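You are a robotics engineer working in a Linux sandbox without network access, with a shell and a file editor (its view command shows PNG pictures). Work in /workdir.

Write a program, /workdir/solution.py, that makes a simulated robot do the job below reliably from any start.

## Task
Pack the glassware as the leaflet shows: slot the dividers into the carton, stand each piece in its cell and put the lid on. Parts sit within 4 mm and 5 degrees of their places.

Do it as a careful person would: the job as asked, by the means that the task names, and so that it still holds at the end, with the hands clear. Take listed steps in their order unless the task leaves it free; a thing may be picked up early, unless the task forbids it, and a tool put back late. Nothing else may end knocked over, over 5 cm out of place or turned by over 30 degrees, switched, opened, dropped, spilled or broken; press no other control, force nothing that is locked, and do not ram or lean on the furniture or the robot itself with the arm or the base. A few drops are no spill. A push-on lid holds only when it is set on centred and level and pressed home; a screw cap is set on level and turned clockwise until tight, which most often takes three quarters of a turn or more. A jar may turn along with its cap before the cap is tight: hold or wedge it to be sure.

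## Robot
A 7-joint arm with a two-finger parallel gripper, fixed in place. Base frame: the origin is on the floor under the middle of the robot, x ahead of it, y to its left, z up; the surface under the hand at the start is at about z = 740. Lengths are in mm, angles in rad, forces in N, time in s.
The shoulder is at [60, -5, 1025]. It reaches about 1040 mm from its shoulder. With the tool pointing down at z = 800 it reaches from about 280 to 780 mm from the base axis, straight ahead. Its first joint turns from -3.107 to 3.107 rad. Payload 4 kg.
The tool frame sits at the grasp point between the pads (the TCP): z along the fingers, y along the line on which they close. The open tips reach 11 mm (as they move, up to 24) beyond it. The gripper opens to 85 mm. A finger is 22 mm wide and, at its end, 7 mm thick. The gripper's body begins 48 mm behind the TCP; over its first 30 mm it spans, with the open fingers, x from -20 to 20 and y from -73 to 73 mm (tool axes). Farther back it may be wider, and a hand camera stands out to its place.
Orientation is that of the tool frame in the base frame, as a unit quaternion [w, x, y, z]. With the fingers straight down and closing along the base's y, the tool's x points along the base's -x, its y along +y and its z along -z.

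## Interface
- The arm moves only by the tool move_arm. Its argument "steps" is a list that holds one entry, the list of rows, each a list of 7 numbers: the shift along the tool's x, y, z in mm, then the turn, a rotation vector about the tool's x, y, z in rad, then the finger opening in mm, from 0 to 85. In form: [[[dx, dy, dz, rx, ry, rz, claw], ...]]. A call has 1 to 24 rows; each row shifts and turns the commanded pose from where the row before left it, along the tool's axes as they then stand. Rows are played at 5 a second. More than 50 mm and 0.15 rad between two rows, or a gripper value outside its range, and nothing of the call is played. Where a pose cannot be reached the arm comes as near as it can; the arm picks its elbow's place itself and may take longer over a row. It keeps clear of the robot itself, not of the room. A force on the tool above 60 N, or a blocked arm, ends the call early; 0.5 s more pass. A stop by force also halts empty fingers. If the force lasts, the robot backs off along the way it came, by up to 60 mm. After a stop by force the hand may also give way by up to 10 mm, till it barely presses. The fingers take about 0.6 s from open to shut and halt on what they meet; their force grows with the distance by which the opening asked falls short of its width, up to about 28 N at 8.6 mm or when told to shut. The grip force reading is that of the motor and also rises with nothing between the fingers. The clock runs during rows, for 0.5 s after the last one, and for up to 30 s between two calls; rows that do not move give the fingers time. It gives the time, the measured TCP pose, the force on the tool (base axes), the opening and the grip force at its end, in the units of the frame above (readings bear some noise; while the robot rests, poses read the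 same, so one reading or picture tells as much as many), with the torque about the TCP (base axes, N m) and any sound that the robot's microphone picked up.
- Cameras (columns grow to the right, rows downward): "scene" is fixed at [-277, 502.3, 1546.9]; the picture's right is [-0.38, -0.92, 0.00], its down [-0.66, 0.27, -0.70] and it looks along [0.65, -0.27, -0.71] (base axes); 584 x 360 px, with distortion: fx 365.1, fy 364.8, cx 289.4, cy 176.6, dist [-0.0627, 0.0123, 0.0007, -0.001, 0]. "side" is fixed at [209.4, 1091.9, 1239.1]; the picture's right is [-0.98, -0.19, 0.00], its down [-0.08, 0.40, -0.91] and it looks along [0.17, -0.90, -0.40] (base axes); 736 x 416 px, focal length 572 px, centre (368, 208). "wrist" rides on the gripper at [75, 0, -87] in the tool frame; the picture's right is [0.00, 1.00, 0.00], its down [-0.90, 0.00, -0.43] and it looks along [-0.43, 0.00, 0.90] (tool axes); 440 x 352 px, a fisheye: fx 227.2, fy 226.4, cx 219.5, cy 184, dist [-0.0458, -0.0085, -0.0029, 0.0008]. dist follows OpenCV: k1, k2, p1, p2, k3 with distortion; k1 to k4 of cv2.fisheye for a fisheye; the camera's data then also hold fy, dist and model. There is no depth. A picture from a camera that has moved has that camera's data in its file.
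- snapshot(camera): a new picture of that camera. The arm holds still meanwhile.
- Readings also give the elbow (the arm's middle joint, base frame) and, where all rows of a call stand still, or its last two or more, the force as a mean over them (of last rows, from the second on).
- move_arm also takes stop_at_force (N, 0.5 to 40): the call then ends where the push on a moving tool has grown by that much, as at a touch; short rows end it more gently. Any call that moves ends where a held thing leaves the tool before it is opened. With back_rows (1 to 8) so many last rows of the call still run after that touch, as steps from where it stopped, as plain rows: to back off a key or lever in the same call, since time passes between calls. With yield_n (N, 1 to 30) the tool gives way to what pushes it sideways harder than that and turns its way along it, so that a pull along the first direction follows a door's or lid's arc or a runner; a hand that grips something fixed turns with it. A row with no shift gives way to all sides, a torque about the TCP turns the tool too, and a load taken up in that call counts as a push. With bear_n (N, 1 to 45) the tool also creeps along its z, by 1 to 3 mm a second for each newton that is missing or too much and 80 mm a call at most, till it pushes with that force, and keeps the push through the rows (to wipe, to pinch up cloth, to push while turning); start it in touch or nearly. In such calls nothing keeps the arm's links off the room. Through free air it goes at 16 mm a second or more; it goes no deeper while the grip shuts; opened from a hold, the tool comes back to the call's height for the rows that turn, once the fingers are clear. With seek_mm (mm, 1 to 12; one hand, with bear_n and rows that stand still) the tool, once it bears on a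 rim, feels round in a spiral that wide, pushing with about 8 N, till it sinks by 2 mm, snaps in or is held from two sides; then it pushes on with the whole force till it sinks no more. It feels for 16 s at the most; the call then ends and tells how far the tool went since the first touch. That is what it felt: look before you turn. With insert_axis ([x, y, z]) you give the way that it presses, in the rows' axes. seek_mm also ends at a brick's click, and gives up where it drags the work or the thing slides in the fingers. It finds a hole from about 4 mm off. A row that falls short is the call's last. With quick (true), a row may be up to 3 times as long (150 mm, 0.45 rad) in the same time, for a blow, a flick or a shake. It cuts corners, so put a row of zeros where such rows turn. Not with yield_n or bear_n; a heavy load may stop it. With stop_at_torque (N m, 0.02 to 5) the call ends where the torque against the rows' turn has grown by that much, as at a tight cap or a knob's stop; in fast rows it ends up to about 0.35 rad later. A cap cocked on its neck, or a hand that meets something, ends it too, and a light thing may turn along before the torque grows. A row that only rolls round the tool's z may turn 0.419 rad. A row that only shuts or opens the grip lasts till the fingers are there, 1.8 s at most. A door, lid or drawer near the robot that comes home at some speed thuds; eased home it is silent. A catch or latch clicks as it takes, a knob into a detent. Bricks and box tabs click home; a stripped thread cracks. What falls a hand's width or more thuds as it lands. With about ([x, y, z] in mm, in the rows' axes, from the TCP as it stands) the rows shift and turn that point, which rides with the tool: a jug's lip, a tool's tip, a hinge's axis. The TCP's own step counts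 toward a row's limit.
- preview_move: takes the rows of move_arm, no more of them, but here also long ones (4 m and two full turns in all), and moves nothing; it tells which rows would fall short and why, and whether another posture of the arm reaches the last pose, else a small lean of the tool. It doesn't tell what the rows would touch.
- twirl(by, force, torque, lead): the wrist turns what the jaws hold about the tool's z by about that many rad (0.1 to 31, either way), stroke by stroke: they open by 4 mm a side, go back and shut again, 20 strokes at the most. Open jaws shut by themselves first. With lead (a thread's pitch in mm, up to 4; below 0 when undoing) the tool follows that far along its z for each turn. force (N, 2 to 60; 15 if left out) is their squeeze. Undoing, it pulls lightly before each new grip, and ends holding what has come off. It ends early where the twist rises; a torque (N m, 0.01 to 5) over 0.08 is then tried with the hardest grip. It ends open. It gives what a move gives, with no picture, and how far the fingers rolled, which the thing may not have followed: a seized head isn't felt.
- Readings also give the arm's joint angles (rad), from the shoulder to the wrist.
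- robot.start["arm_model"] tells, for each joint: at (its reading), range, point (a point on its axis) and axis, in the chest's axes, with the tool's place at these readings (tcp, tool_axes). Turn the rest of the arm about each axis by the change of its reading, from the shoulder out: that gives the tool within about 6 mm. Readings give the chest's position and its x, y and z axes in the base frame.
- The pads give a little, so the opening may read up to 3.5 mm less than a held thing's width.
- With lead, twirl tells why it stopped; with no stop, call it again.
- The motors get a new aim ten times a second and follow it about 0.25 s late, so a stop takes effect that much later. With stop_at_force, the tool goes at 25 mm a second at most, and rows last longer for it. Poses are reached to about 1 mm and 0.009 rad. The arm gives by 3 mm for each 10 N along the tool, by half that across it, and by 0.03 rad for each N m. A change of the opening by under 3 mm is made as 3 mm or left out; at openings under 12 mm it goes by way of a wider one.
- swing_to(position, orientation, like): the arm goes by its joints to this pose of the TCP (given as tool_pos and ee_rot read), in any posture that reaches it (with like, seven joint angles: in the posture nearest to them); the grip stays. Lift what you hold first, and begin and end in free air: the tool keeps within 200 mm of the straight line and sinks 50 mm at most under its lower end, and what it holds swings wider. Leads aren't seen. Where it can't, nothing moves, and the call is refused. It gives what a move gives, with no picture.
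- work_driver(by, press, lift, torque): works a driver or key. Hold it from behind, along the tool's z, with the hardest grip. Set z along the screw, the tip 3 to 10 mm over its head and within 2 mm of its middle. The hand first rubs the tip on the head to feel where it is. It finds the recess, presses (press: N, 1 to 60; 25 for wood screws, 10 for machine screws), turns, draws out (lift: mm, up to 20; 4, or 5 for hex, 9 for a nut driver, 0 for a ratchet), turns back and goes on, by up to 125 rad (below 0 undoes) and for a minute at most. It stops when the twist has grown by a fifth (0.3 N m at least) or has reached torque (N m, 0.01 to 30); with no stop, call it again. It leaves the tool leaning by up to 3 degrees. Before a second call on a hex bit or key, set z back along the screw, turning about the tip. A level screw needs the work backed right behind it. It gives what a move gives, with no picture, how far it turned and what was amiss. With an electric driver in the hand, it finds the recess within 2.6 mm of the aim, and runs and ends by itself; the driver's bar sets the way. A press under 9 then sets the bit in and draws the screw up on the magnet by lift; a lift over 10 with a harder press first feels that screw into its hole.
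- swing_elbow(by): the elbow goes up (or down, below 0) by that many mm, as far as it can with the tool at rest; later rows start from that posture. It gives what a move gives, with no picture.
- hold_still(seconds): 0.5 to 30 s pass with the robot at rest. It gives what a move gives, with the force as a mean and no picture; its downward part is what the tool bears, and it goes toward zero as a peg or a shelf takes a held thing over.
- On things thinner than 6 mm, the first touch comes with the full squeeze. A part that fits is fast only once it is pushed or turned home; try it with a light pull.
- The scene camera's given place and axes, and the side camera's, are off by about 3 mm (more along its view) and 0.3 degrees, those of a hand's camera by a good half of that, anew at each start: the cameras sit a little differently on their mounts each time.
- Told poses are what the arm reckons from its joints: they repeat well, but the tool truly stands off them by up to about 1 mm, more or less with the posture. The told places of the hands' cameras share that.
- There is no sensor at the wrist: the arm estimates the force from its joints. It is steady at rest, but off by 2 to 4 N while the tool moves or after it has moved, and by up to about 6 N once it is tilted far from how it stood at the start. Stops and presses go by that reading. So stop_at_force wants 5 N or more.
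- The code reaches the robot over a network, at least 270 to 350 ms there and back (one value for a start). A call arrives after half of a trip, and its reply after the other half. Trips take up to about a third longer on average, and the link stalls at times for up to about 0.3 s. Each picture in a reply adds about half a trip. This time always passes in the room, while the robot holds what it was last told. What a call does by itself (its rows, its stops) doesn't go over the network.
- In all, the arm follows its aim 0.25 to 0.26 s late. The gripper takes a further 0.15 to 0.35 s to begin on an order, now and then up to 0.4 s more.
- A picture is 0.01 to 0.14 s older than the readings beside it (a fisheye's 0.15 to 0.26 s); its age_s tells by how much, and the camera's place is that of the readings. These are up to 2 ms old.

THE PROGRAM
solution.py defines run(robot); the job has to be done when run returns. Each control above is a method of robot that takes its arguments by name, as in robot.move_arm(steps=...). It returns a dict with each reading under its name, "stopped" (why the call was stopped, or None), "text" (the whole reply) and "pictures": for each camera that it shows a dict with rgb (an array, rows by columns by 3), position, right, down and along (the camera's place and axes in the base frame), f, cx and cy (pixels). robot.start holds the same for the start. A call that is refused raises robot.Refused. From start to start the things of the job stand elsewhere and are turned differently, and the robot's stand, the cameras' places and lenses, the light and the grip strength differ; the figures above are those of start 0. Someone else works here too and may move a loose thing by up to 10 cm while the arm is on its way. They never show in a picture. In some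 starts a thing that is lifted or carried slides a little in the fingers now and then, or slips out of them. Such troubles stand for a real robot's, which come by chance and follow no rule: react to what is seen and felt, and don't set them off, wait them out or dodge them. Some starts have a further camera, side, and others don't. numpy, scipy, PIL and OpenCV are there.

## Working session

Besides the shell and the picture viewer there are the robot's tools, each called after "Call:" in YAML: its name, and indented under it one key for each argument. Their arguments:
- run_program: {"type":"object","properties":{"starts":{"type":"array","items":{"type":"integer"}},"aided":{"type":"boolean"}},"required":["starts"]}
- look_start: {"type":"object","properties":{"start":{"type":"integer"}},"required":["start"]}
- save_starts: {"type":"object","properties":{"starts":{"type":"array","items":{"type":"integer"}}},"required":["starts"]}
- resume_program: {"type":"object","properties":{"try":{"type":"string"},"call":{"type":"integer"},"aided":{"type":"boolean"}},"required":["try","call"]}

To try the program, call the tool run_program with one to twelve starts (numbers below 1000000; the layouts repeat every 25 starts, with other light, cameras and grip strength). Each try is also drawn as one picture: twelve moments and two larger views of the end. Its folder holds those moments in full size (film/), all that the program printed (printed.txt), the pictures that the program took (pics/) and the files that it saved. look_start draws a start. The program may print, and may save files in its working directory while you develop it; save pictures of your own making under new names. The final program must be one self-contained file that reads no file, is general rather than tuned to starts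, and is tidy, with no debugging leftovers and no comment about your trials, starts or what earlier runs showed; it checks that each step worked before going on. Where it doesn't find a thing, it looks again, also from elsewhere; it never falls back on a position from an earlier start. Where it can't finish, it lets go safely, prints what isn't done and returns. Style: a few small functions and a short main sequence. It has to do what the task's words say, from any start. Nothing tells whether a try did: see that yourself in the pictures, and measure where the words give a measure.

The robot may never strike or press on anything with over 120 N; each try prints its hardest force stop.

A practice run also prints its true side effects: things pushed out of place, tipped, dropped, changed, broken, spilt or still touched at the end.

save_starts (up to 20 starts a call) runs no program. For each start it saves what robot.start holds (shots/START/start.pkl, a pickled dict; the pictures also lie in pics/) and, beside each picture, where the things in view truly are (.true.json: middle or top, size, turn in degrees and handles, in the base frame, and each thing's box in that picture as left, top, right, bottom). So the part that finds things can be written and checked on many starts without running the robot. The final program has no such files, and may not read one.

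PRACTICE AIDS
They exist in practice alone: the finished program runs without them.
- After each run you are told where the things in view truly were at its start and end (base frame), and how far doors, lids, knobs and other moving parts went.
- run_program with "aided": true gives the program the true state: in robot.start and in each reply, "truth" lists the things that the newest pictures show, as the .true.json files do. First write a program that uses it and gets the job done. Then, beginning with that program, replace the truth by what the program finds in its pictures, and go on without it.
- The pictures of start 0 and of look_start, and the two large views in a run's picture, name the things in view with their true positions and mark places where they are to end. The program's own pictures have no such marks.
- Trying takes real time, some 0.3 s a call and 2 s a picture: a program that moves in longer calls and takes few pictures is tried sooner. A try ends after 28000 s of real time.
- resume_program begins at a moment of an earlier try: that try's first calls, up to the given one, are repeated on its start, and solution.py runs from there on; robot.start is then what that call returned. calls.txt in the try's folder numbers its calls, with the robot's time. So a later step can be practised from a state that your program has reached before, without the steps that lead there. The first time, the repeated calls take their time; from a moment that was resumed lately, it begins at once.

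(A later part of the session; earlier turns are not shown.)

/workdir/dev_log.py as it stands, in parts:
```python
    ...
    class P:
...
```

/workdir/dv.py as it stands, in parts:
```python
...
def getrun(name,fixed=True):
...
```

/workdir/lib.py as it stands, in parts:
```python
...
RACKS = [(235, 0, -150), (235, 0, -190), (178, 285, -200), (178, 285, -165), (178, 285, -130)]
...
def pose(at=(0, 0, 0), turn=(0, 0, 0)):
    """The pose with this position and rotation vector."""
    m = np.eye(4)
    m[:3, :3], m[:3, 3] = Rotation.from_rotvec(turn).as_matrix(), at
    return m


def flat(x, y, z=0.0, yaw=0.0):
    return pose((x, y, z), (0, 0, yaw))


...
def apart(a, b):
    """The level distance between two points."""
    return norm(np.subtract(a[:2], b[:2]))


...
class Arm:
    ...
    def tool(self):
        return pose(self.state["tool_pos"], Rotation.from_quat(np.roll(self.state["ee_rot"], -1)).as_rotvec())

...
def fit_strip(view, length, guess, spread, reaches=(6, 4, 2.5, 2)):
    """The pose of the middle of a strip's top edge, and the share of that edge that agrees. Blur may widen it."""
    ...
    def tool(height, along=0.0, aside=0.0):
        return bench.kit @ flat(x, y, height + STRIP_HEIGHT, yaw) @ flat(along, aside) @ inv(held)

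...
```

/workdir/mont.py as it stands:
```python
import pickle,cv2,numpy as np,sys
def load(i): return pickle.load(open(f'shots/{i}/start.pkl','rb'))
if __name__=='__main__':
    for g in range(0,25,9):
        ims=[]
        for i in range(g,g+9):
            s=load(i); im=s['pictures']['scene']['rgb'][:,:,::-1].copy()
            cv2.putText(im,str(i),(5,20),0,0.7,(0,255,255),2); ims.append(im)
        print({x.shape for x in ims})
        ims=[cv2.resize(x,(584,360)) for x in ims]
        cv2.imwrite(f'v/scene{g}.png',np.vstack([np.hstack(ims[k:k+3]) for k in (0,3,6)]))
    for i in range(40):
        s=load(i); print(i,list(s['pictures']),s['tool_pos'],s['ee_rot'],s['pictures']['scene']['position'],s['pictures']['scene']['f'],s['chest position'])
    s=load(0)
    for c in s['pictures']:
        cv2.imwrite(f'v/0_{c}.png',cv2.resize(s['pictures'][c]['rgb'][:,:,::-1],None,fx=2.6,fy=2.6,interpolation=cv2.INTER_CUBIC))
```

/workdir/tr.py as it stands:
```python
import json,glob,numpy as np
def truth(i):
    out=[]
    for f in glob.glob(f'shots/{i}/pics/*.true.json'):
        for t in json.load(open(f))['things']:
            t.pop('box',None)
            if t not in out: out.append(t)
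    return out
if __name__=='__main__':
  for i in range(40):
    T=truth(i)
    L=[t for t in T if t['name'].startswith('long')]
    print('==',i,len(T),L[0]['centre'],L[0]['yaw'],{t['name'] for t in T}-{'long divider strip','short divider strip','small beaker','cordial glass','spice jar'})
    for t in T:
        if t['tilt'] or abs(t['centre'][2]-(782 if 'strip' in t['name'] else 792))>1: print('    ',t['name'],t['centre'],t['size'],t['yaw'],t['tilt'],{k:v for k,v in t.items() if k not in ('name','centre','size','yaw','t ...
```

View /workdir/v/a.png

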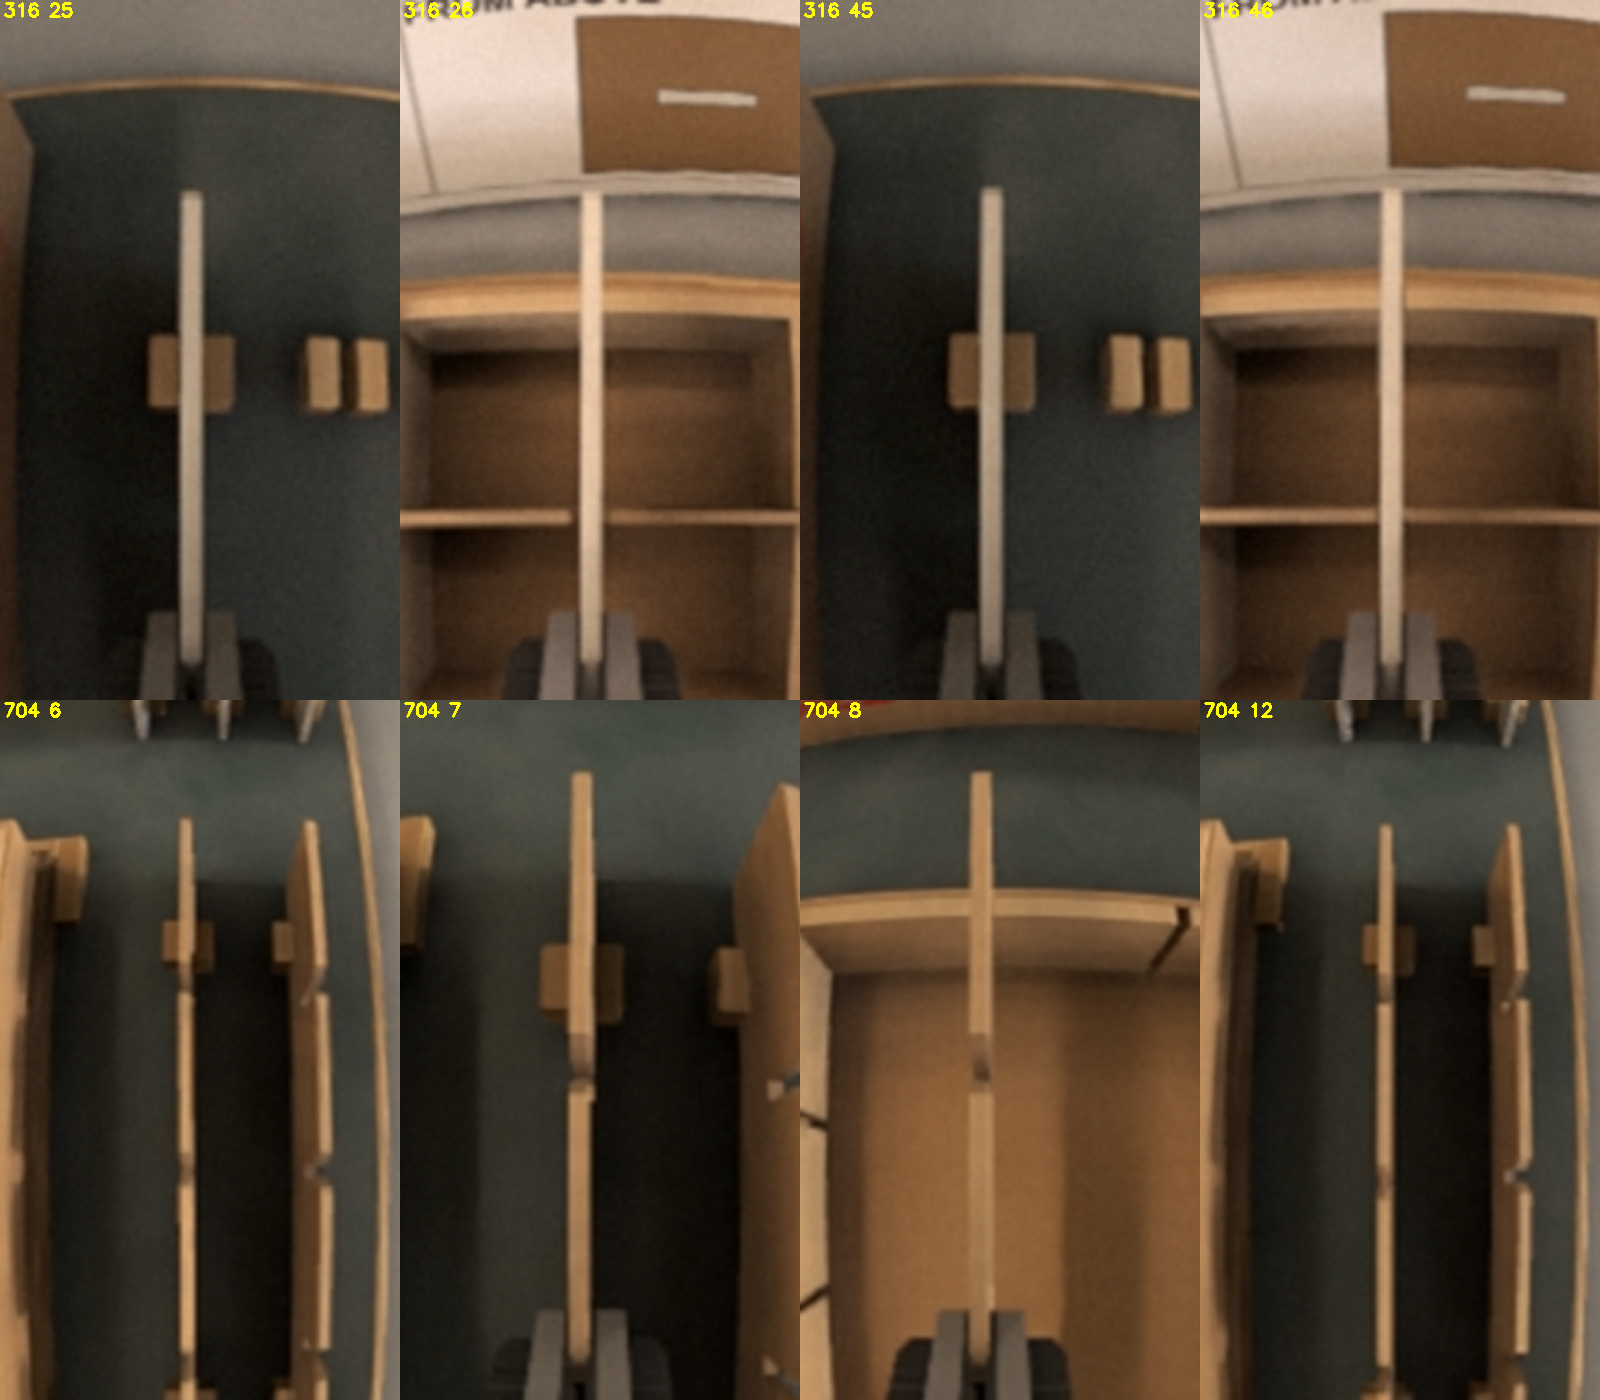

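```bash
cd /workdir && cat > t46.py <<'EOF'
exec(open('/workdir/dv.py').read().split("if __name__")[0])
import re
def strips():
  for run in sorted(glob.glob('runs/01[56]_*')):
    L,V=getrun(run[5:])
    for line in open(run+'/notes.txt'):
        w=line.split()
        if w[2]!='rack': continue
        n=int(w[1][1:]); v=V[n]; k=int(v.tag[-1])-1; length=RACKS[k][0]
        ahead=(v.tool@pose((40,0,110)))[:3,3]
        def tr(v,p):
            t=min((t for t in v.e['truth'] if 'strip' in t['name']),key=lambda t:apart(t['centre'],p)); P=flat(*t['centre'][:2],t['centre'][2]+28,np.radians(t['yaw']))
            return P if P[:3,0]@v.tool[:3,0]>0 else P@flat(0,0,yaw=np.pi)
        yield run,k,length,V,n,tr
if __name__=='__main__':
  R=[]
  for run,k,length,V,n,tr in strips():
    v,g=V[n],V[n+1]; T=tr(g,g.tool[:3,3]); T0=tr(v,g.tool[:3,3])
    a,s=fit_strip(v,length,T0,(4,4,.1,.03),(10,6,4,2.5,2)); b,s2=fit_strip(g,length,T,(4,2,.1,.02))
    R.append((k,(inv(T0)@a)[0,3],(inv(T)@b)[0,3],(inv(T0)@T)[0,3],(inv(g.tool)@T)[2,3]))
    if abs(R[-1][1])>1.3 or abs(R[-1][2])>1.3: print(run[5:],n,np.round(R[-1],1))
  R=np.array(R)
  for k in range(5): print(k,len(R[R[:,0]==k]),R[R[:,0]==k,1:].mean(0),R[R[:,0]==k,1:].std(0))
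EOF
python3 t46.py; grep "field" runs/016_start807/notes.txt | head -6 | sed 's/ F .*//'
```

```text
015_start222 10 [ 1.  -1.8 -0.3 -0.7  4.2]
015_start222 23 [ 4.  -1.5 -0.1 -0.7  3.6]
015_start305 21 [ 2.   1.5 -0.1  0.7  1.7]
015_start408 10 [ 1.  -1.5  0.2 -0.7  3. ]
015_start408 24 [ 4.  -1.3  0.3 -0.7  2.9]
015_start519 6 [ 0.  -1.6 -0.6 -0.7  3.6]
015_start519 28 [ 4.  -1.5 -0.6  0.   4.2]
016_start120 6 [ 0.   2.2 -0.5  0.   0.7]
016_start206 18 [ 2.   2.4  1.  -0.7 -9.1]
016_start206 25 [ 3.  -0.7 -3.2  0.7 -7.1]
016_start418 6 [ 0.   1.4 -1.1  0.  -0. ]
016_start418 10 [ 1.   1.6 -1.1  0.   1.1]
016_start511 10 [ 1.  -1.4 -0.1  0.   3.3]
016_start615 10 [ 1.   1.  -1.5  0.   1.5]
016_start615 18 [ 2.   2.  -0.8  0.   0.4]
016_start615 22 [ 3.   2.  -0.9  0.   0.9]
016_start615 28 [ 4.   1.9 -0.7  0.   1.1]
0 19 [ 0.077 -0.349 -0.037  2.481] [0.828 0.414 0.428 0.973]
1 21 [-0.141 -0.459 -0.236  2.558] [0.897 0.501 0.333 0.858]
2 20 [ 0.286 -0.051  0.141  1.924] [0.884 0.429 0.424 2.725]
3 19 [-0.024 -0.193  0.074  2.173] [0.725 0.846 0.453 2.356]
4 23 [-0.147 -0.095 -0.184  2.483] [0.837 0.497 0.374 0.923]
283 v31 field g(-276,-92)1.00 g(-277,20)0.97 j(-321,-165)1.00 j(-355,-92)0.93 j(-378,-13)0.90 g(-437,-176)0.97 
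287 v32 field g(-276,-92)1.00 g(-277,20)0.97 j(-321,-165)1.00 j(-380,-12)0.97 j(-357,-91)1.00 j(-394,68)1.00 g(-438,-177)0.89 
291 v33 field g(-276,-92)1.00 g(-277,20)0.97 j(-321,-165)1.00 j(-380,-12)0.97 j(-357,-91)1.00 g(-438,-177)0.89 j(-394,70)0.97 g_(-276,200)1.00 [-202.0 142.0 742.2 | 0 0 80]
295 v34 field g(-276,-92)1.00 g(-277,20)0.97 j(-321,-165)1.00 j(-380,-12)0.97 j(-357,-91)1.00 g(-438,-177)0.89 j(-394,70)0.97 g_(-277,200)0.99 [-206.0 142.0 742.2 | 0 0 80]
301 v35 field g(-276,-92)1.00 g(-277,20)0.97 j(-380,-12)0.97 j(-394,70)0.97 g_(-277,200)0.99 j(-356,-92)1.00 j(-322,-166)0.97 g(-438,-177)0.94 
336 v39 field g(-276,-92)1.00 g(-277,20)0.97 j(-394,70)0.97 g_(-277,200)0.99 g(-438,-177)0.94 j(-379,-12)1.00 j(-356,-92)1.00 b(-196,65)0.83 b_(-185,-186)0.95 
```

```bash
cd /workdir && wc -l src/*.py && cat src/a_base.py src/b_fit.py src/c_arm.py
```

```text
  234 src/a_base.py
   58 src/b_fit.py
  176 src/c_arm.py
   58 src/d_kit.py
   72 src/e_dividers.py
  134 src/f_see_pieces.py
  220 src/g_pieces.py
  106 src/h_lid.py
   72 src/i_main.py
 1130 total
"""Packs the glassware: dividers into the carton, each piece into its cell, the lid on top.

Poses are 4x4 matrices in mm. The kit frame has its origin under the middle of the carton,
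x along the carton, y away from the divider racks, and z as in the base frame.
"""
import itertools
from contextlib import suppress
from dataclasses import dataclass

import cv2
import numpy as np
from numpy.linalg import inv, norm
from scipy.ndimage import gaussian_filter1d, map_coordinates
from scipy.optimize import least_squares
from scipy.spatial.transform import Rotation

# Measures of the kit (mm).
TABLE_Z, TRAY_Z, FLOOR_Z, RIM_Z = 740.0, 754.0, 758.0, 807.0
PITCH, INNER, WALL = 57.0, (112.5, 84.0), 9.0
TRAY = ((-440.0, -225.0), (400.0, 120.0))
STRIP_HEIGHT, PIECE_HEIGHT = 56.0, 76.0
RADII = {"jar": (21.0, 21.0), "glass": (20.2, 22.5), "beaker": (19.4, 23.0)}
RIM_RADII = {"glass": 21.2, "beaker": 21.6}
RACKS = [(235, 0, -150), (235, 0, -190), (178, 285, -200), (178, 285, -165), (178, 285, -130)]
DIVIDER_TOP = FLOOR_Z + STRIP_HEIGHT
LID_HALF, LID_HEIGHT, LID_SEAT, HANDLE_HALF, HANDLE_HEIGHT = (126.0, 97.5), 66.0, 840.0, (50.0, 8.0), 25.0
LEAFLET_WIDTH, LEAFLET_DEPTH, LEAFLET_HEIGHT, LEAFLET_LEAN = 430.0, 190.0, 257.0, 0.547
BLOCKS = [((*TRAY[0], 0), (*TRAY[1], TRAY_Z)), ((-135, -107, 0), (135, 107, TRAY_Z + 20)),
          ((-122, -93, 0), (122, 93, DIVIDER_TOP)),
          ((-100, -202, 0), (-76, -138, TRAY_Z + 14)), ((76, -202, 0), (100, -138, TRAY_Z + 14))]

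# Where to look for pieces and for the lid, and where a piece can be set down between two grips.
LOOKOUTS = [(-260, -120), (-440, -110), (-430, 100), (-260, 110), (0, -180), (0, 0), (-340, -10), (-180, 0),
            (-580, -60), (-350, 240), (-560, 150), (-550, -200), (-350, -200), (-150, -190), (-60, 150), (200, -160)]
LID_LOOKOUTS = [(320, 20), (250, -30), (400, 60), (300, -150), (0, 0), (150, 0), (-300, 0)]
RESTS = [(0, -175), *itertools.product((-220, -290, -360), (-150, -80, -10, 60))]

# The height at which the tool and its load pass over everything, and the openings that take in a piece.
SAFE_Z, WIDE, NARROW = 935.0, 62.0, 50.0

# The leaflet: the place and heading of each divider, and the cells of each kind of piece.
SLOTS = [(0, 28.5, 0), (0, -28.5, 0), (0, 0, np.pi / 2), (-57, 0, np.pi / 2), (57, 0, np.pi / 2)]
CELLS = ([("jar", x, 0) for x in (85.5, 28.5, -28.5, -85.5)]
         + [("glass", x, y) for x in (28.5, -28.5) for y in (57, -57)]
         + [("beaker", x, y) for x in (85.5, -85.5) for y in (57, -57)])

# The mast on the robot's stand, and the furthest turn of the first joint toward it.
MAST, MAST_BEARING = (-58.0, 165.0), 1.4


class Trouble(Exception):
    """A step could not be done."""


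# ---------------------------------------------------------------- geometry

def pose(at=(0, 0, 0), turn=(0, 0, 0)):
    """The pose with this position and rotation vector."""
    m = np.eye(4)
    m[:3, :3], m[:3, 3] = Rotation.from_rotvec(turn).as_matrix(), at
    return m


def flat(x, y, z=0.0, yaw=0.0):
    return pose((x, y, z), (0, 0, yaw))


def downward(at, yaw, lean=0.0):
    """A tool pose with the fingers down and the camera on the side of yaw, leaning that way."""
    return flat(*at, yaw) @ pose(turn=(np.pi, 0, 0)) @ pose(turn=(0, lean, 0))


def raised(m, by):
    return pose((0, 0, by)) @ m


def aloft(m):
    return raised(m, max(SAFE_Z - m[2, 3], 0))


def apart(a, b):
    """The level distance between two points."""
    return norm(np.subtract(a[:2], b[:2]))


def carry(m, points):
    return np.asarray(points, float) @ m[:3, :3].T + m[:3, 3]


def turn_of(m):
    return Rotation.from_matrix(m[:3, :3]).as_rotvec()


def yaw_of(m):
    return np.arctan2(m[1, 0], m[0, 0])


def wrap(angle, period=2 * np.pi):
    return (angle + period / 2) % period - period / 2


def unit(v):
    return v / (norm(v, axis=-1, keepdims=True) + 1e-9)


def tip_reach(opening):
    """How far the finger tips reach beyond the TCP; they swing on links of 57 mm."""
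    return 0.92 * np.sqrt(57.15 ** 2 - (opening / 2 - 4.9) ** 2) - 28.6


def pinch(frame, depth, width):
    """The tool's pose whose tips, shut to this width, end depth beyond the frame's origin."""
    return frame @ pose((0, 0, depth - tip_reach(width)))


def box_points(low, high, step=1e3):
    axes = [np.linspace(a, b, 2 + int(abs(b - a) / step)) for a, b in zip(low, high)]
    return np.stack(np.meshgrid(*axes), -1).reshape(-1, 3)


# ---------------------------------------------------------------- pictures

class View:
    """A picture with its camera model; a hand camera's view also knows the tool's pose."""

    def __init__(self, picture, tool=None, mount=None, opening=85.0):
        self.cam, self.rgb = picture, picture["rgb"].astype(np.float32)
        told = np.eye(4)
        told[:3] = np.column_stack([picture[k] for k in ("right", "down", "along", "position")])
        self.pose, self.tool = told if tool is None else tool @ mount, tool
        self.light = self.rgb @ np.float32([0.6, 0.4, 0.0])
        r, g, b = np.moveaxis(self.rgb, 2, 0)
        self.tint = {"jar": np.maximum(r - 1.35 * np.maximum(g, b), 0), "glass": np.maximum(g - np.maximum(r, b), 0),
                     "beaker": np.maximum(b - r - 2 * np.maximum(g - b, 0), -10), "card": np.maximum(r - b, 0)}
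        self.mask = np.zeros(self.light.shape, np.uint8)
        self.mask[3:-3, 3:-3] = 1
        if tool is not None:
            self.hide_hand(opening)

    def hide_hand(self, opening):
        rows, columns = np.indices(self.mask.shape)
        self.mask[np.hypot(columns - self.cam["cx"], rows - self.cam["cy"]) > 0.95 * self.cam["f"]] = 0
        half, tip = opening / 2, tip_reach(opening)
        finger = box_points((-12, half - 0.5, tip - 45), (12, half + 11, tip + 1))
        links = np.vstack([box_points((-20, half - 2, tip - 44), (20, half + 30, tip - 40)),
                           box_points((-20, 4, -70), (20, 90, -62))])
        for part, side in itertools.product((finger, links), (1, -1)):
            corners = self.project(carry(self.tool, part * (1, side, 1)))
            cv2.fillConvexPoly(self.mask, cv2.convexHull(corners.astype(np.int32)), 0)
        self.mask[int(0.88 * len(self.mask)):] = 0

    def project(self, points):
        """Pixels of points of the base frame."""
        x, y, z = np.moveaxis((points - self.pose[:3, 3]) @ self.pose[:3, :3], -1, 0)
        k = self.cam.get("dist", np.zeros(5))
        if self.cam.get("model") == "fisheye":
            r = np.hypot(x, y) + 1e-9
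            t = np.minimum(np.arctan2(r, z), 1.5)
            scale = t * np.polyval([*k[3::-1], 1], t * t) / r
            a, b = x * scale, y * scale
        else:
            a, b = x / np.maximum(z, 1), y / np.maximum(z, 1)
            r2 = np.minimum(a * a + b * b, 2)
            scale = np.polyval([k[4], k[1], k[0], 1], r2)
            a, b = (a * scale + 2 * k[2] * a * b + k[3] * (r2 + 2 * a * a),
                    b * scale + 2 * k[3] * a * b + k[2] * (r2 + 2 * b * b))
        f = self.cam["f"]
        return np.stack([self.cam["cx"] + f * a, self.cam["cy"] + self.cam.get("fy", f) * b], -1)

    def sample(self, image, points):
        """The image's values at a 2-d array of points, and whether each is in sight."""
        pixels = self.project(points).astype(np.float32)
        return (cv2.remap(image, pixels, None, cv2.INTER_LINEAR),
                cv2.remap(self.mask, pixels, None, cv2.INTER_NEAREST))


def plan_grid(centre, half, step, z):
    """A square of points on a level plane, along the axes of the pose centre."""
    x, y = np.meshgrid(*[np.arange(-half, half + step / 2, step)] * 2)
    points = carry(centre, np.dstack([x, y, 0 * x]))
    points[..., 2] = z
    return points


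def bright_lines(view, grid, step):
    """How much each point of the grid stands out as a narrow bright line."""
    light, seen = view.sample(view.light, grid)
    light = np.log(light + 15)
    ridge = cv2.GaussianBlur(light, (0, 0), 2 / step) - cv2.GaussianBlur(light, (0, 0), 7 / step)
    return np.clip(ridge, -0.08, 0.08) * cv2.erode(seen, np.ones((5, 5)))


def search_lines(views, lines, centre, half, step, z, yaws):
    """The pose within half of centre at which a level figure of bright lines fits best, and its score."""
    rim = int((norm(lines, axis=-1).max() + 20) / step)
    grid = plan_grid(centre, half + rim * step, step, z)
    ridges = sum(bright_lines(v, grid, step) for v in views) / len(views)
    best = (None, -np.inf)
    for yaw in yaws:
        figure = np.zeros((2 * rim + 1,) * 2, np.float32)
        ends = (np.asarray(lines) @ flat(0, 0, yaw=yaw)[:2, :2].T / step + rim) * 16
        cv2.polylines(figure, ends.round().astype(np.int32), False, 1, shift=4)
        figure = cv2.GaussianBlur(figure / figure.sum(), (0, 0), 2 / step)
        figure -= cv2.GaussianBlur(figure, (0, 0), 7 / step)
        _, score, _, (column, row) = cv2.minMaxLoc(cv2.matchTemplate(ridges, figure, cv2.TM_CCORR))
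        if score > best[1]:
            best = flat(*grid[row + rim, column + rim, :2], yaw=yaw_of(centre) + yaw), score
    return best


def bar_measures(half_length, half_width, yaw):
    """On a grid of 2 mm: how far each point is along a bar, and how far beyond its outline."""
    x, y = np.meshgrid(*[np.arange(-half_length - 16, half_length + 17, 2.0)] * 2)
    along, across = x * np.cos(yaw) + y * np.sin(yaw), y * np.cos(yaw) - x * np.sin(yaw)
    return along, np.maximum(abs(along) - half_length, abs(across) - half_width)


def balanced(inside, outside):
    return np.float32(inside / inside.sum() - outside / outside.sum())


def figure_peaks(view, image, grid, figures, least):
    """The points of the grid where one of the figures of weights fits the image best, and which one."""
    plan, seen = view.sample(image, grid)
    scores = np.array([cv2.filter2D(plan, -1, figure) for figure in figures])
    best = scores.max(0) * cv2.erode(seen, np.ones((15, 15)))
    peaks = np.argwhere((best > least) & (best == cv2.dilate(best, np.ones((13, 13)))))
    return [(grid[r, c], scores[:, r, c].argmax()) for r, c in sorted(peaks, key=lambda p: -best[tuple(p)])[:10]]


def kit_lines():
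    x, y = np.add(INNER, WALL / 2)
    rim = [((-x, s * y), (x, s * y)) for s in (1, -1)] + [((s * x, -y), (s * x, y)) for s in (1, -1)]
    return np.array(rim + [((x - length / 2, y), (x + length / 2, y)) for length, x, y in RACKS])


# ---------------------------------------------------------------- fitting edges

DARK_LINE, RISE, ANY_STEP, BRIGHT_LINE = range(4)


def edge(a, b, count, kind, side=(0, 0, 0)):
    """Samples of a straight edge: point, tangent, the way to its brighter side, and its kind."""
    a, b = np.asarray(a, float), np.asarray(b, float)
    points = a + (np.arange(count)[:, None] + 0.5) / count * (b - a)
    return np.hstack([points, np.tile([*unit(b - a), *side, kind], (count, 1))])


def match(view, image, edges, place, reach):
    """Finds each edge sample within reach pixels across its direction: points, pixels, normals."""
    at, ahead, beside = (view.project(carry(place, edges[:, :3] + d)) for d in (0, edges[:, 3:6], edges[:, 6:9]))
    along = unit(ahead - at)
    across = along[:, ::-1] * (-1, 1)
    across *= np.where(((beside - at) * across).sum(1) < 0, -1, 1)[:, None]
    shifts = np.arange(-reach - 4, reach + 4.1, 0.25)
    lines = (at[:, None] + shifts[:, None] * across[:, None]).astype(np.float32)
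    profile = sum(cv2.remap(image, lines + np.float32(k * along[:, None]), None, cv2.INTER_CUBIC) for k in (-1, 0, 1))
    profile = np.atleast_3d(profile / 3)
    slope = 4 * gaussian_filter1d(profile, 3, axis=1, order=1)
    bend = 25 * gaussian_filter1d(profile.mean(2), 5, axis=1, order=2)
    fit = np.choose(edges[:, 9:].astype(int), [bend, slope.mean(2), norm(slope, axis=2), -bend])[:, 15:-15]
    peaks = (fit[:, 1:-1] >= fit[:, :-2]) & (fit[:, 1:-1] >= fit[:, 2:])
    best = np.argmax(peaks * fit[:, 1:-1] * (1 - 0.5 * (shifts[16:-16] / reach) ** 2), axis=1) + 1
    before, top, after = (fit[np.arange(len(fit)), best + k] for k in (-1, 0, 1))
    shift = shifts[15 + best] + 0.125 * (before - after) / np.minimum(before - 2 * top + after, -1e-9)
    seen = cv2.remap(view.mask, lines[:, 12:-12], None, cv2.INTER_NEAREST).all(1) & (norm(ahead - at, axis=1) > 0.15)
    good = seen & (top > 2) & (top >= before) & (top >= after)
    return edges[good, :3], (at + shift[:, None] * across)[good], across[good], seen.sum()


def fit_edges(views, outline, place, spread, reaches=(6, 4, 2.5, 2), image=lambda view: view.light):
    """Finds the numbers x, each about zero within its spread, that lay a model on the pictures.

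    place(x, view) is the model's pose and outline(camera) its edges as seen from that point of the
    model's frame. Returns x and the share of the edges in sight that were met within a pixel.
    """
    spread = np.asarray(spread, float)
    x = np.zeros(len(spread))

    def misses(x):
        return np.concatenate([((v.project(carry(place(x, v), points)) - pixels) * across).sum(1)
                               for v, (points, pixels, across, _) in zip(views, found)])

    for reach in reaches:
        found = [match(v, image(v), outline((inv(place(x, v)) @ v.pose)[:3, 3]), place(x, v), reach) for v in views]
        for _ in range(4):
            miss = misses(x)
            weight = 3 / np.hypot(1, miss / (0.2 * reach))
            slopes = np.column_stack([(misses(x + 1e-3 * d) - miss) * 1e3 for d in np.diag(spread)])
            x = x - spread * np.linalg.lstsq(np.vstack([slopes * weight[:, None], np.eye(len(x))]),
                                             np.r_[miss * weight, x / spread], rcond=None)[0]
    return x, np.sum(abs(misses(x)) < 1) / max(sum(f[3] for f in found), 20)


# ---------------------------------------------------------------- the arm

class Arm:
    """Moves the tool to poses of the base frame and takes pictures."""

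    def __init__(self, robot):
        self.robot, self.state, self.claw, self.source = robot, robot.start, 85.0, None
        model, chest = robot.start["arm_model"], pose(robot.start["chest position"])
        chest[:3, :3] = np.transpose(robot.start["chest axes"])
        self.home = chest @ pose(model["tcp"], Rotation.from_matrix(np.transpose(model["tool_axes"])).as_rotvec())
        self.angles, self.limits = np.array(model["at"]), np.array(model["range"])
        self.pivots, self.axes = carry(chest, model["point"]), unit(np.array(model["axis"]) @ chest[:3, :3].T)
        self.aim, self.mount = self.home, inv(self.home) @ View(robot.start["pictures"]["wrist"]).pose

    @property
    def tool(self):
        return pose(self.state["tool_pos"], Rotation.from_quat(np.roll(self.state["ee_rot"], -1)).as_rotvec())

    @property
    def width(self):
        return self.state["grip_width"]

    def bearing(self, m):
        return np.arctan2(*(m[:2, 3] - self.pivots[0, :2])[::-1])

    def twist(self, m):
        """How far the camera's side is turned from pointing away from the robot; the wrist cannot pass pi."""
        return wrap(np.arctan2(m[0, 1], -m[1, 1]) - self.bearing(m))

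    def chain(self, angles):
        """The tool's pose at these joint angles, and each joint's pivot and axis."""
        m, pivots, axes = np.eye(4), [], []
        for pivot, axis, turn in zip(self.pivots, self.axes,
                                     Rotation.from_rotvec(self.axes * (angles - self.angles)[:, None]).as_matrix()):
            pivots.append(carry(m, pivot))
            axes.append(m[:3, :3] @ axis)
            m = m @ np.block([[turn, (pivot - turn @ pivot)[:, None]], [np.eye(4)[3:]]])
        return m @ self.home, np.array(pivots), np.array(axes)

    def posture(self, target):
        """Joint angles with the elbow up that reach the target with room to spare, or None."""
        low, high = self.limits[:, 0] + 0.1, self.limits[:, 1] - 0.1
        low[3], low[5], high[0] = 0.3, 0.4, MAST_BEARING
        angles = np.array([self.bearing(target), 0.7, 0, 1.3, 0, 1.1, self.twist(target)])
        for _ in range(30):
            angles = np.clip(angles, low, high)
            m, pivots, axes = self.chain(angles)
            miss = np.r_[target[:3, 3] - m[:3, 3], 300 * turn_of(target @ inv(m))]
            if norm(miss) < 1:
                links = np.linspace([pivots[3], pivots[5]], [pivots[5], m[:3, 3]], 8)
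                clear = norm(links[..., :2] - MAST, axis=-1).min() > 95 and norm((pivots[5] - pivots[0])[:2]) > 240
                return angles if clear else None
            slopes = np.vstack([np.cross(axes, m[:3, 3] - pivots).T, 300 * axes.T])
            push = slopes.T @ miss
            slopes[:, ((angles <= low) & (push < 0)) | ((angles >= high) & (push > 0))] = 0
            step = slopes.T @ np.linalg.solve(slopes @ slopes.T + 100 * np.eye(6), miss)
            angles = angles + step * min(1, 0.4 / abs(step).max())
        return None

    def reaches(self, *targets):
        return all(self.posture(target) is not None for target in targets)

    def strain(self, target):
        """How near the wrist comes to the ends of its joints at this pose, from 0 to 1."""
        angles = self.posture(target)
        return 1.0 if angles is None else max(abs(angles[5] - 1.15) / 0.9, abs(angles[6]) / self.limits[6, 1])

    def line(self, a, b, step):
        """Poses one row apart from a to b, turning the way that the wrist allows."""
        swing = self.twist(b) - self.twist(a) + wrap(self.bearing(b) - self.bearing(a))
        rest = turn_of(inv(a) @ flat(0, 0, yaw=-swing) @ b)
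        count = int(max(norm(b[:3, 3] - a[:3, 3]) / step, (abs(swing) + norm(rest)) / 0.14) * 0.999) + 1
        for t in np.arange(1, count + 1) / count:
            m = flat(0, 0, yaw=t * swing) @ a @ pose(turn=t * rest)
            m[:3, 3] = (1 - t) * a[:3, 3] + t * b[:3, 3]
            yield m

    def go(self, *targets, step=45.0, **guard):
        """Moves straight through the targets; only a guarded move may end early."""
        path = [self.aim]
        for target in targets:
            path += self.line(path[-1], target, step)
        for first in range(0, len(path) - 1, 24):
            part = path[first:first + 25]
            rows = [[*d[:3, 3], *turn_of(d), self.claw] for d in (inv(a) @ b for a, b in zip(part, part[1:]))]
            if not self.arrived(self.robot.move_arm(steps=[np.array(rows).tolist()], **guard), part[-1]):
                if guard:
                    return
                raise Trouble("the arm was stopped on its way")

    def arrived(self, reply, target):
        """Takes in the reply to a move and tells whether the tool came to the target."""
        self.state = reply
        there = not reply["stopped"] and norm((self.tool - target)[:3, 3]) < 6 + 0.7 * norm(reply["wrist_force"])
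        self.aim = target if there else self.tool
        if not there: note('SHORT', self, inv(target) @ self.tool, reply["stopped"])
        return there

    def travel(self, target):
        """Goes to a pose through the free air over the bench, by the joints, which also puts the elbow up."""
        over = next((m for m in (aloft(target), target) if self.reaches(m)), None)
        if over is None:
            raise Trouble("a place is out of reach")
        self.rise()
        turn = np.roll(Rotation.from_matrix(over[:3, :3]).as_quat(), 1)
        try:
            self.arrived(self.robot.swing_to(position=over[:3, 3].tolist(), orientation=turn.tolist(),
                                             like=self.posture(over).tolist()), over)
        except self.robot.Refused as e:
            note('REFUSED', self, e)
            self.go(over)
        if not np.allclose(self.aim, target):
            self.go(target, step=20)

    def rise(self):
        if self.aim[2, 3] < SAFE_Z - 5:
            self.go(aloft(self.aim), step=20)

    def lower(self, target, force=8):
        """Goes slowly to the target, stopping at a touch; tells how far short of it the tool is."""
        self.go(target, step=4, stop_at_force=force)
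        return norm((self.tool - target)[:3, 3])

    def grip(self, opening):
        self.claw, self.source = float(opening), None
        self.go(self.aim)

    def take(self, target, width, name):
        """Lowers the open fingers onto a thing of this width and shuts them; remembers where it was taken."""
        if self.lower(target, 7) > 4:
            raise Trouble(f"the way to the {name} is blocked")
        self.grip(max(width - 16, 0))
        self.source, self.held_width = self.aim, width
        self.check_hold(name)

    @property
    def holding(self):
        return self.source is not None and abs(self.width - self.held_width) < 1.5 + 0.15 * self.held_width

    def check_hold(self, name):
        if not self.holding:
            raise Trouble(f"the {name} is not in the fingers")

    def let_go(self):
        self.grip(min(self.width + 14, 85))

    def put_back(self):
        """Returns what the fingers hold to where it was taken, lets go and rises."""
        with suppress(Trouble):
            if self.holding:
                if apart(self.aim[:3, 3], self.source[:3, 3]) > 3:
                    self.rise()
                    self.go(aloft(self.source), step=25)
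                self.lower(self.source, 12)
        with suppress(Trouble):
            if self.source is not None:
                self.let_go()
            self.rise()

    def look(self):
        picture = self.robot.snapshot(camera="wrist")["pictures"]["wrist"]
        return View(picture, self.tool, self.mount, self.width)

    def look_at(self, point, distance, yaw=None):
        """A view of the point from this distance, from as straight above as the arm reaches."""
        yaw = self.bearing(pose(point)) if yaw is None else yaw
        for lean in np.arange(0, 1, 0.1):
            target = downward(point, yaw, lean) @ pose((0, 0, -distance))
            if self.reaches(target):
                break
        self.travel(target)
        if self.claw < 85:
            self.grip(85)
        return self.look()
```

```bash
cd /workdir && cat src/d_kit.py src/e_dividers.py
```

```text
# ---------------------------------------------------------------- the carton

def carton_outline(camera, dividers=0):
    """The carton's rim in the kit frame, with its grooves, or else with the first so many dividers."""
    parts = [edge(*carry(flat(x, y, DIVIDER_TOP, yaw), [(8 - length / 2, 0, 0), (length / 2 - 8, 0, 0)]), 16, BRIGHT_LINE)
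             for (length, _, _), (x, y, yaw) in zip(RACKS, SLOTS[:dividers])]
    for axis, side in itertools.product((0, 1), (1, -1)):
        out, along, up = side * np.eye(3)[axis], np.eye(3)[1 - axis], np.eye(3)[2]
        face, cells = out * INNER[axis] + up * RIM_Z, 3 + axis
        for k in np.arange(cells) - (cells - 1) / 2:
            a, b = (face + along * (k * PITCH + d) for d in (-20, 20))
            parts += [edge(a, b, 4, RISE, out), edge(a + WALL * out, b + WALL * out, 4, RISE, -out)]
        for k in np.arange(cells - 1) - (cells - 2) / 2 if dividers < (2, 5)[axis] else ():
            top = face + along * k * PITCH
            parts.append(edge(top + 1.5 * out, top + 4 * out, 2, DARK_LINE))
            if unit(top - camera) @ out > 0.15:
                parts.append(edge(top - 45 * up, top - 3 * up, 8, DARK_LINE))
    return np.vstack(parts)


def fit_carton(views, kit, dividers=0, reaches=(6, 4, 2.5, 2)):
    """The kit frame that fits these views best, and the share of the carton's edges that agree."""
    x, share = fit_edges(views, lambda camera: carton_outline(camera, dividers), lambda x, view: kit @ flat(*x),
                         (10, 10, 1, 0.05), reaches)
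    return kit @ flat(*x), share


def find_kit(arm):
    """Looks for the carton and the racks where the fixed cameras suggest them, then all round."""
    yaws = np.radians(np.arange(0, 360, 2.5))
    hints = [search_lines([View(picture)], kit_lines(), np.eye(4), 900, 4, RIM_Z, yaws)[0]
             for name, picture in arm.robot.start["pictures"].items() if name != "wrist"]
    places = [m for m in hints if 350 < norm(m[:2, 3]) < 850]
    for place in places + [flat(0, 0, yaw=a) @ flat(580, 0) for a in (0, 0.7, -0.7, 1.4, -1.4)]:
        view = arm.look_at((*place[:2, 3], RIM_Z), 270)
        kit, _ = search_lines([view], kit_lines(), place, 300, 3, RIM_Z, yaws)
        kit, share = fit_carton([view], kit, 0, (8, 6, 4, 2.5, 2))
        if share > 0.5:
            return kit
    raise Trouble("the carton is not to be seen")


def calibrate(arm, kit):
    """Views the carton from three sides, which tells both its place and how the camera sits on the hand."""
    views = []
    for x, y, yaw, lean in ((-20, 0, np.pi, 0), (-80, 0, np.pi / 2, 0), (0, -60, np.pi / 2, 0.45),
                            (80, 0, np.pi / 2, 0), (20, 0, 0, 0)):
        arm.travel(kit @ downward((x, y, SAFE_Z), yaw, lean))
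        views.append(arm.look())
    x, share = fit_edges(views, carton_outline,
                         lambda x, view: view.pose @ inv(pose(x[4:7], x[7:])) @ inv(view.pose) @ kit @ flat(*x[:4]),
                         (10, 10, 0.5, 0.05, 3, 3, 3, 0.005, 0.005, 0.005), (8, 6, 4, 2.5, 2, 2))
    if share < 0.5:
        raise Trouble("the carton is not clear in the pictures")
    arm.mount = arm.mount @ pose(x[4:7], x[7:])
    return kit @ flat(*x[:4])


# ---------------------------------------------------------------- the dividers

def fit_strip(view, length, guess, spread, reaches=(6, 4, 2.5, 2)):
    """The pose of the middle of a strip's top edge, and the share of that edge that agrees. Blur may widen it."""
    half = length / 2
    outline = np.vstack([edge((6 - half, 1.5 * s, 0), (half - 6, 1.5 * s, 0), 24, RISE, (0, -s, 0)) for s in (1, -1)]
                        + [edge((s * half, -0.3, -3), (s * half, 0.3, -3), 2, RISE, (-s, 0, 0)) for s in (1, -1)])
    x, share = fit_edges([view], lambda camera: outline,
                         lambda x, view: guess @ flat(*x[:4]) @ np.diag([1, 1 + x[4], 1, 1]), (*spread, 0.3), reaches)
    return guess @ flat(*x[:4]), share


def held_strip(view, length, held):
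    """The held strip's pose in the tool's frame, as the view shows it."""
    strip, share = fit_strip(view, length, view.tool @ held, (4, 2, 0.1, 0.02))
    return inv(view.tool) @ strip, share


def take_strip(arm, kit, length, x, y):
    """Grips a strip in its rack and returns its pose in the tool's frame. The lean shows its far end."""
    grip = pinch(downward((0, 0, -10), 0, 0.35), 12, 3)
    strip = kit @ flat(x, y, TRAY_Z + STRIP_HEIGHT)
    arm.claw = 85.0
    arm.travel(strip @ flat(-40, 0, 85) @ grip)
    strip, share = fit_strip(arm.look(), length, strip, (4, 4, 0.1, 0.03), (10, 6, 4, 2.5, 2))
    note('rack', arm, share, inv(kit) @ strip)
    if share < 0.6:
        raise Trouble("the divider is not in its rack")
    arm.claw = 14.0
    arm.go(raised(strip @ grip, 32), step=15)
    arm.take(strip @ grip, 3, "divider")
    return inv(arm.tool) @ strip


def fit_divider(bench, number):
    """Takes a strip from its rack and lowers it into its grooves, feeling for them from side to side."""
    def tool(height, along=0.0, aside=0.0):
        return bench.kit @ flat(x, y, height + STRIP_HEIGHT, yaw) @ flat(along, aside) @ inv(held)

    arm, length, (x, y, yaw) = bench.arm, RACKS[number][0], SLOTS[number]
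    held = take_strip(arm, bench.kit, *RACKS[number])
    gripped, _ = held_strip(arm.look(), length, held)
    arm.rise()
    arm.go(aloft(tool(RIM_Z)), step=25)
    for along, sweep in ((0, 1.2), (1.2, 1.8), (-1.2, 1.8)):
        arm.go(tool(DIVIDER_TOP + 10), step=15)
        arm.check_hold("divider")
        view, old = arm.look(), bench.kit
        bench.place_carton([view], number)
        seen, share = held_strip(view, length, gripped)
        note('hover', arm, share, inv(gripped) @ seen, inv(held) @ gripped, inv(old) @ bench.kit)
        if share < 0.5 or abs((inv(gripped) @ seen)[0, 3]) > 1.5:
            raise Trouble("the divider has slid in the fingers")
        held = seen @ flat((inv(seen) @ held)[0, 3], 0)
        arm.go(tool(RIM_Z + 2, along), step=4)
        arm.go(*[tool(RIM_Z - 1.5, along, aside) for aside in (0, sweep, -sweep, 0)], step=0.6)
        short = arm.lower(tool(RIM_Z - 8, along), 6)
        short = short if short > 3 else arm.lower(tool(FLOOR_Z - 1.5), 12)
        note('down', arm, short)
        arm.check_hold("divider")
        if short < 8 and arm.tool[2, 3] < RIM_Z + 30:
            break
    else:
        raise Trouble("the divider does not go down")
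    arm.let_go()
    arm.rise()
    strip, share = fit_strip(arm.look(), length, bench.kit @ flat(x, y, DIVIDER_TOP, yaw), (0.1, 2, 0.1, 0.01))
    note('seated', arm, share, inv(bench.kit) @ strip)
    if share < 0.5 or apart(carry(inv(bench.kit), strip[:3, 3]), (x, y)) > 3.5:
        raise Trouble("the divider is not in its place")
```

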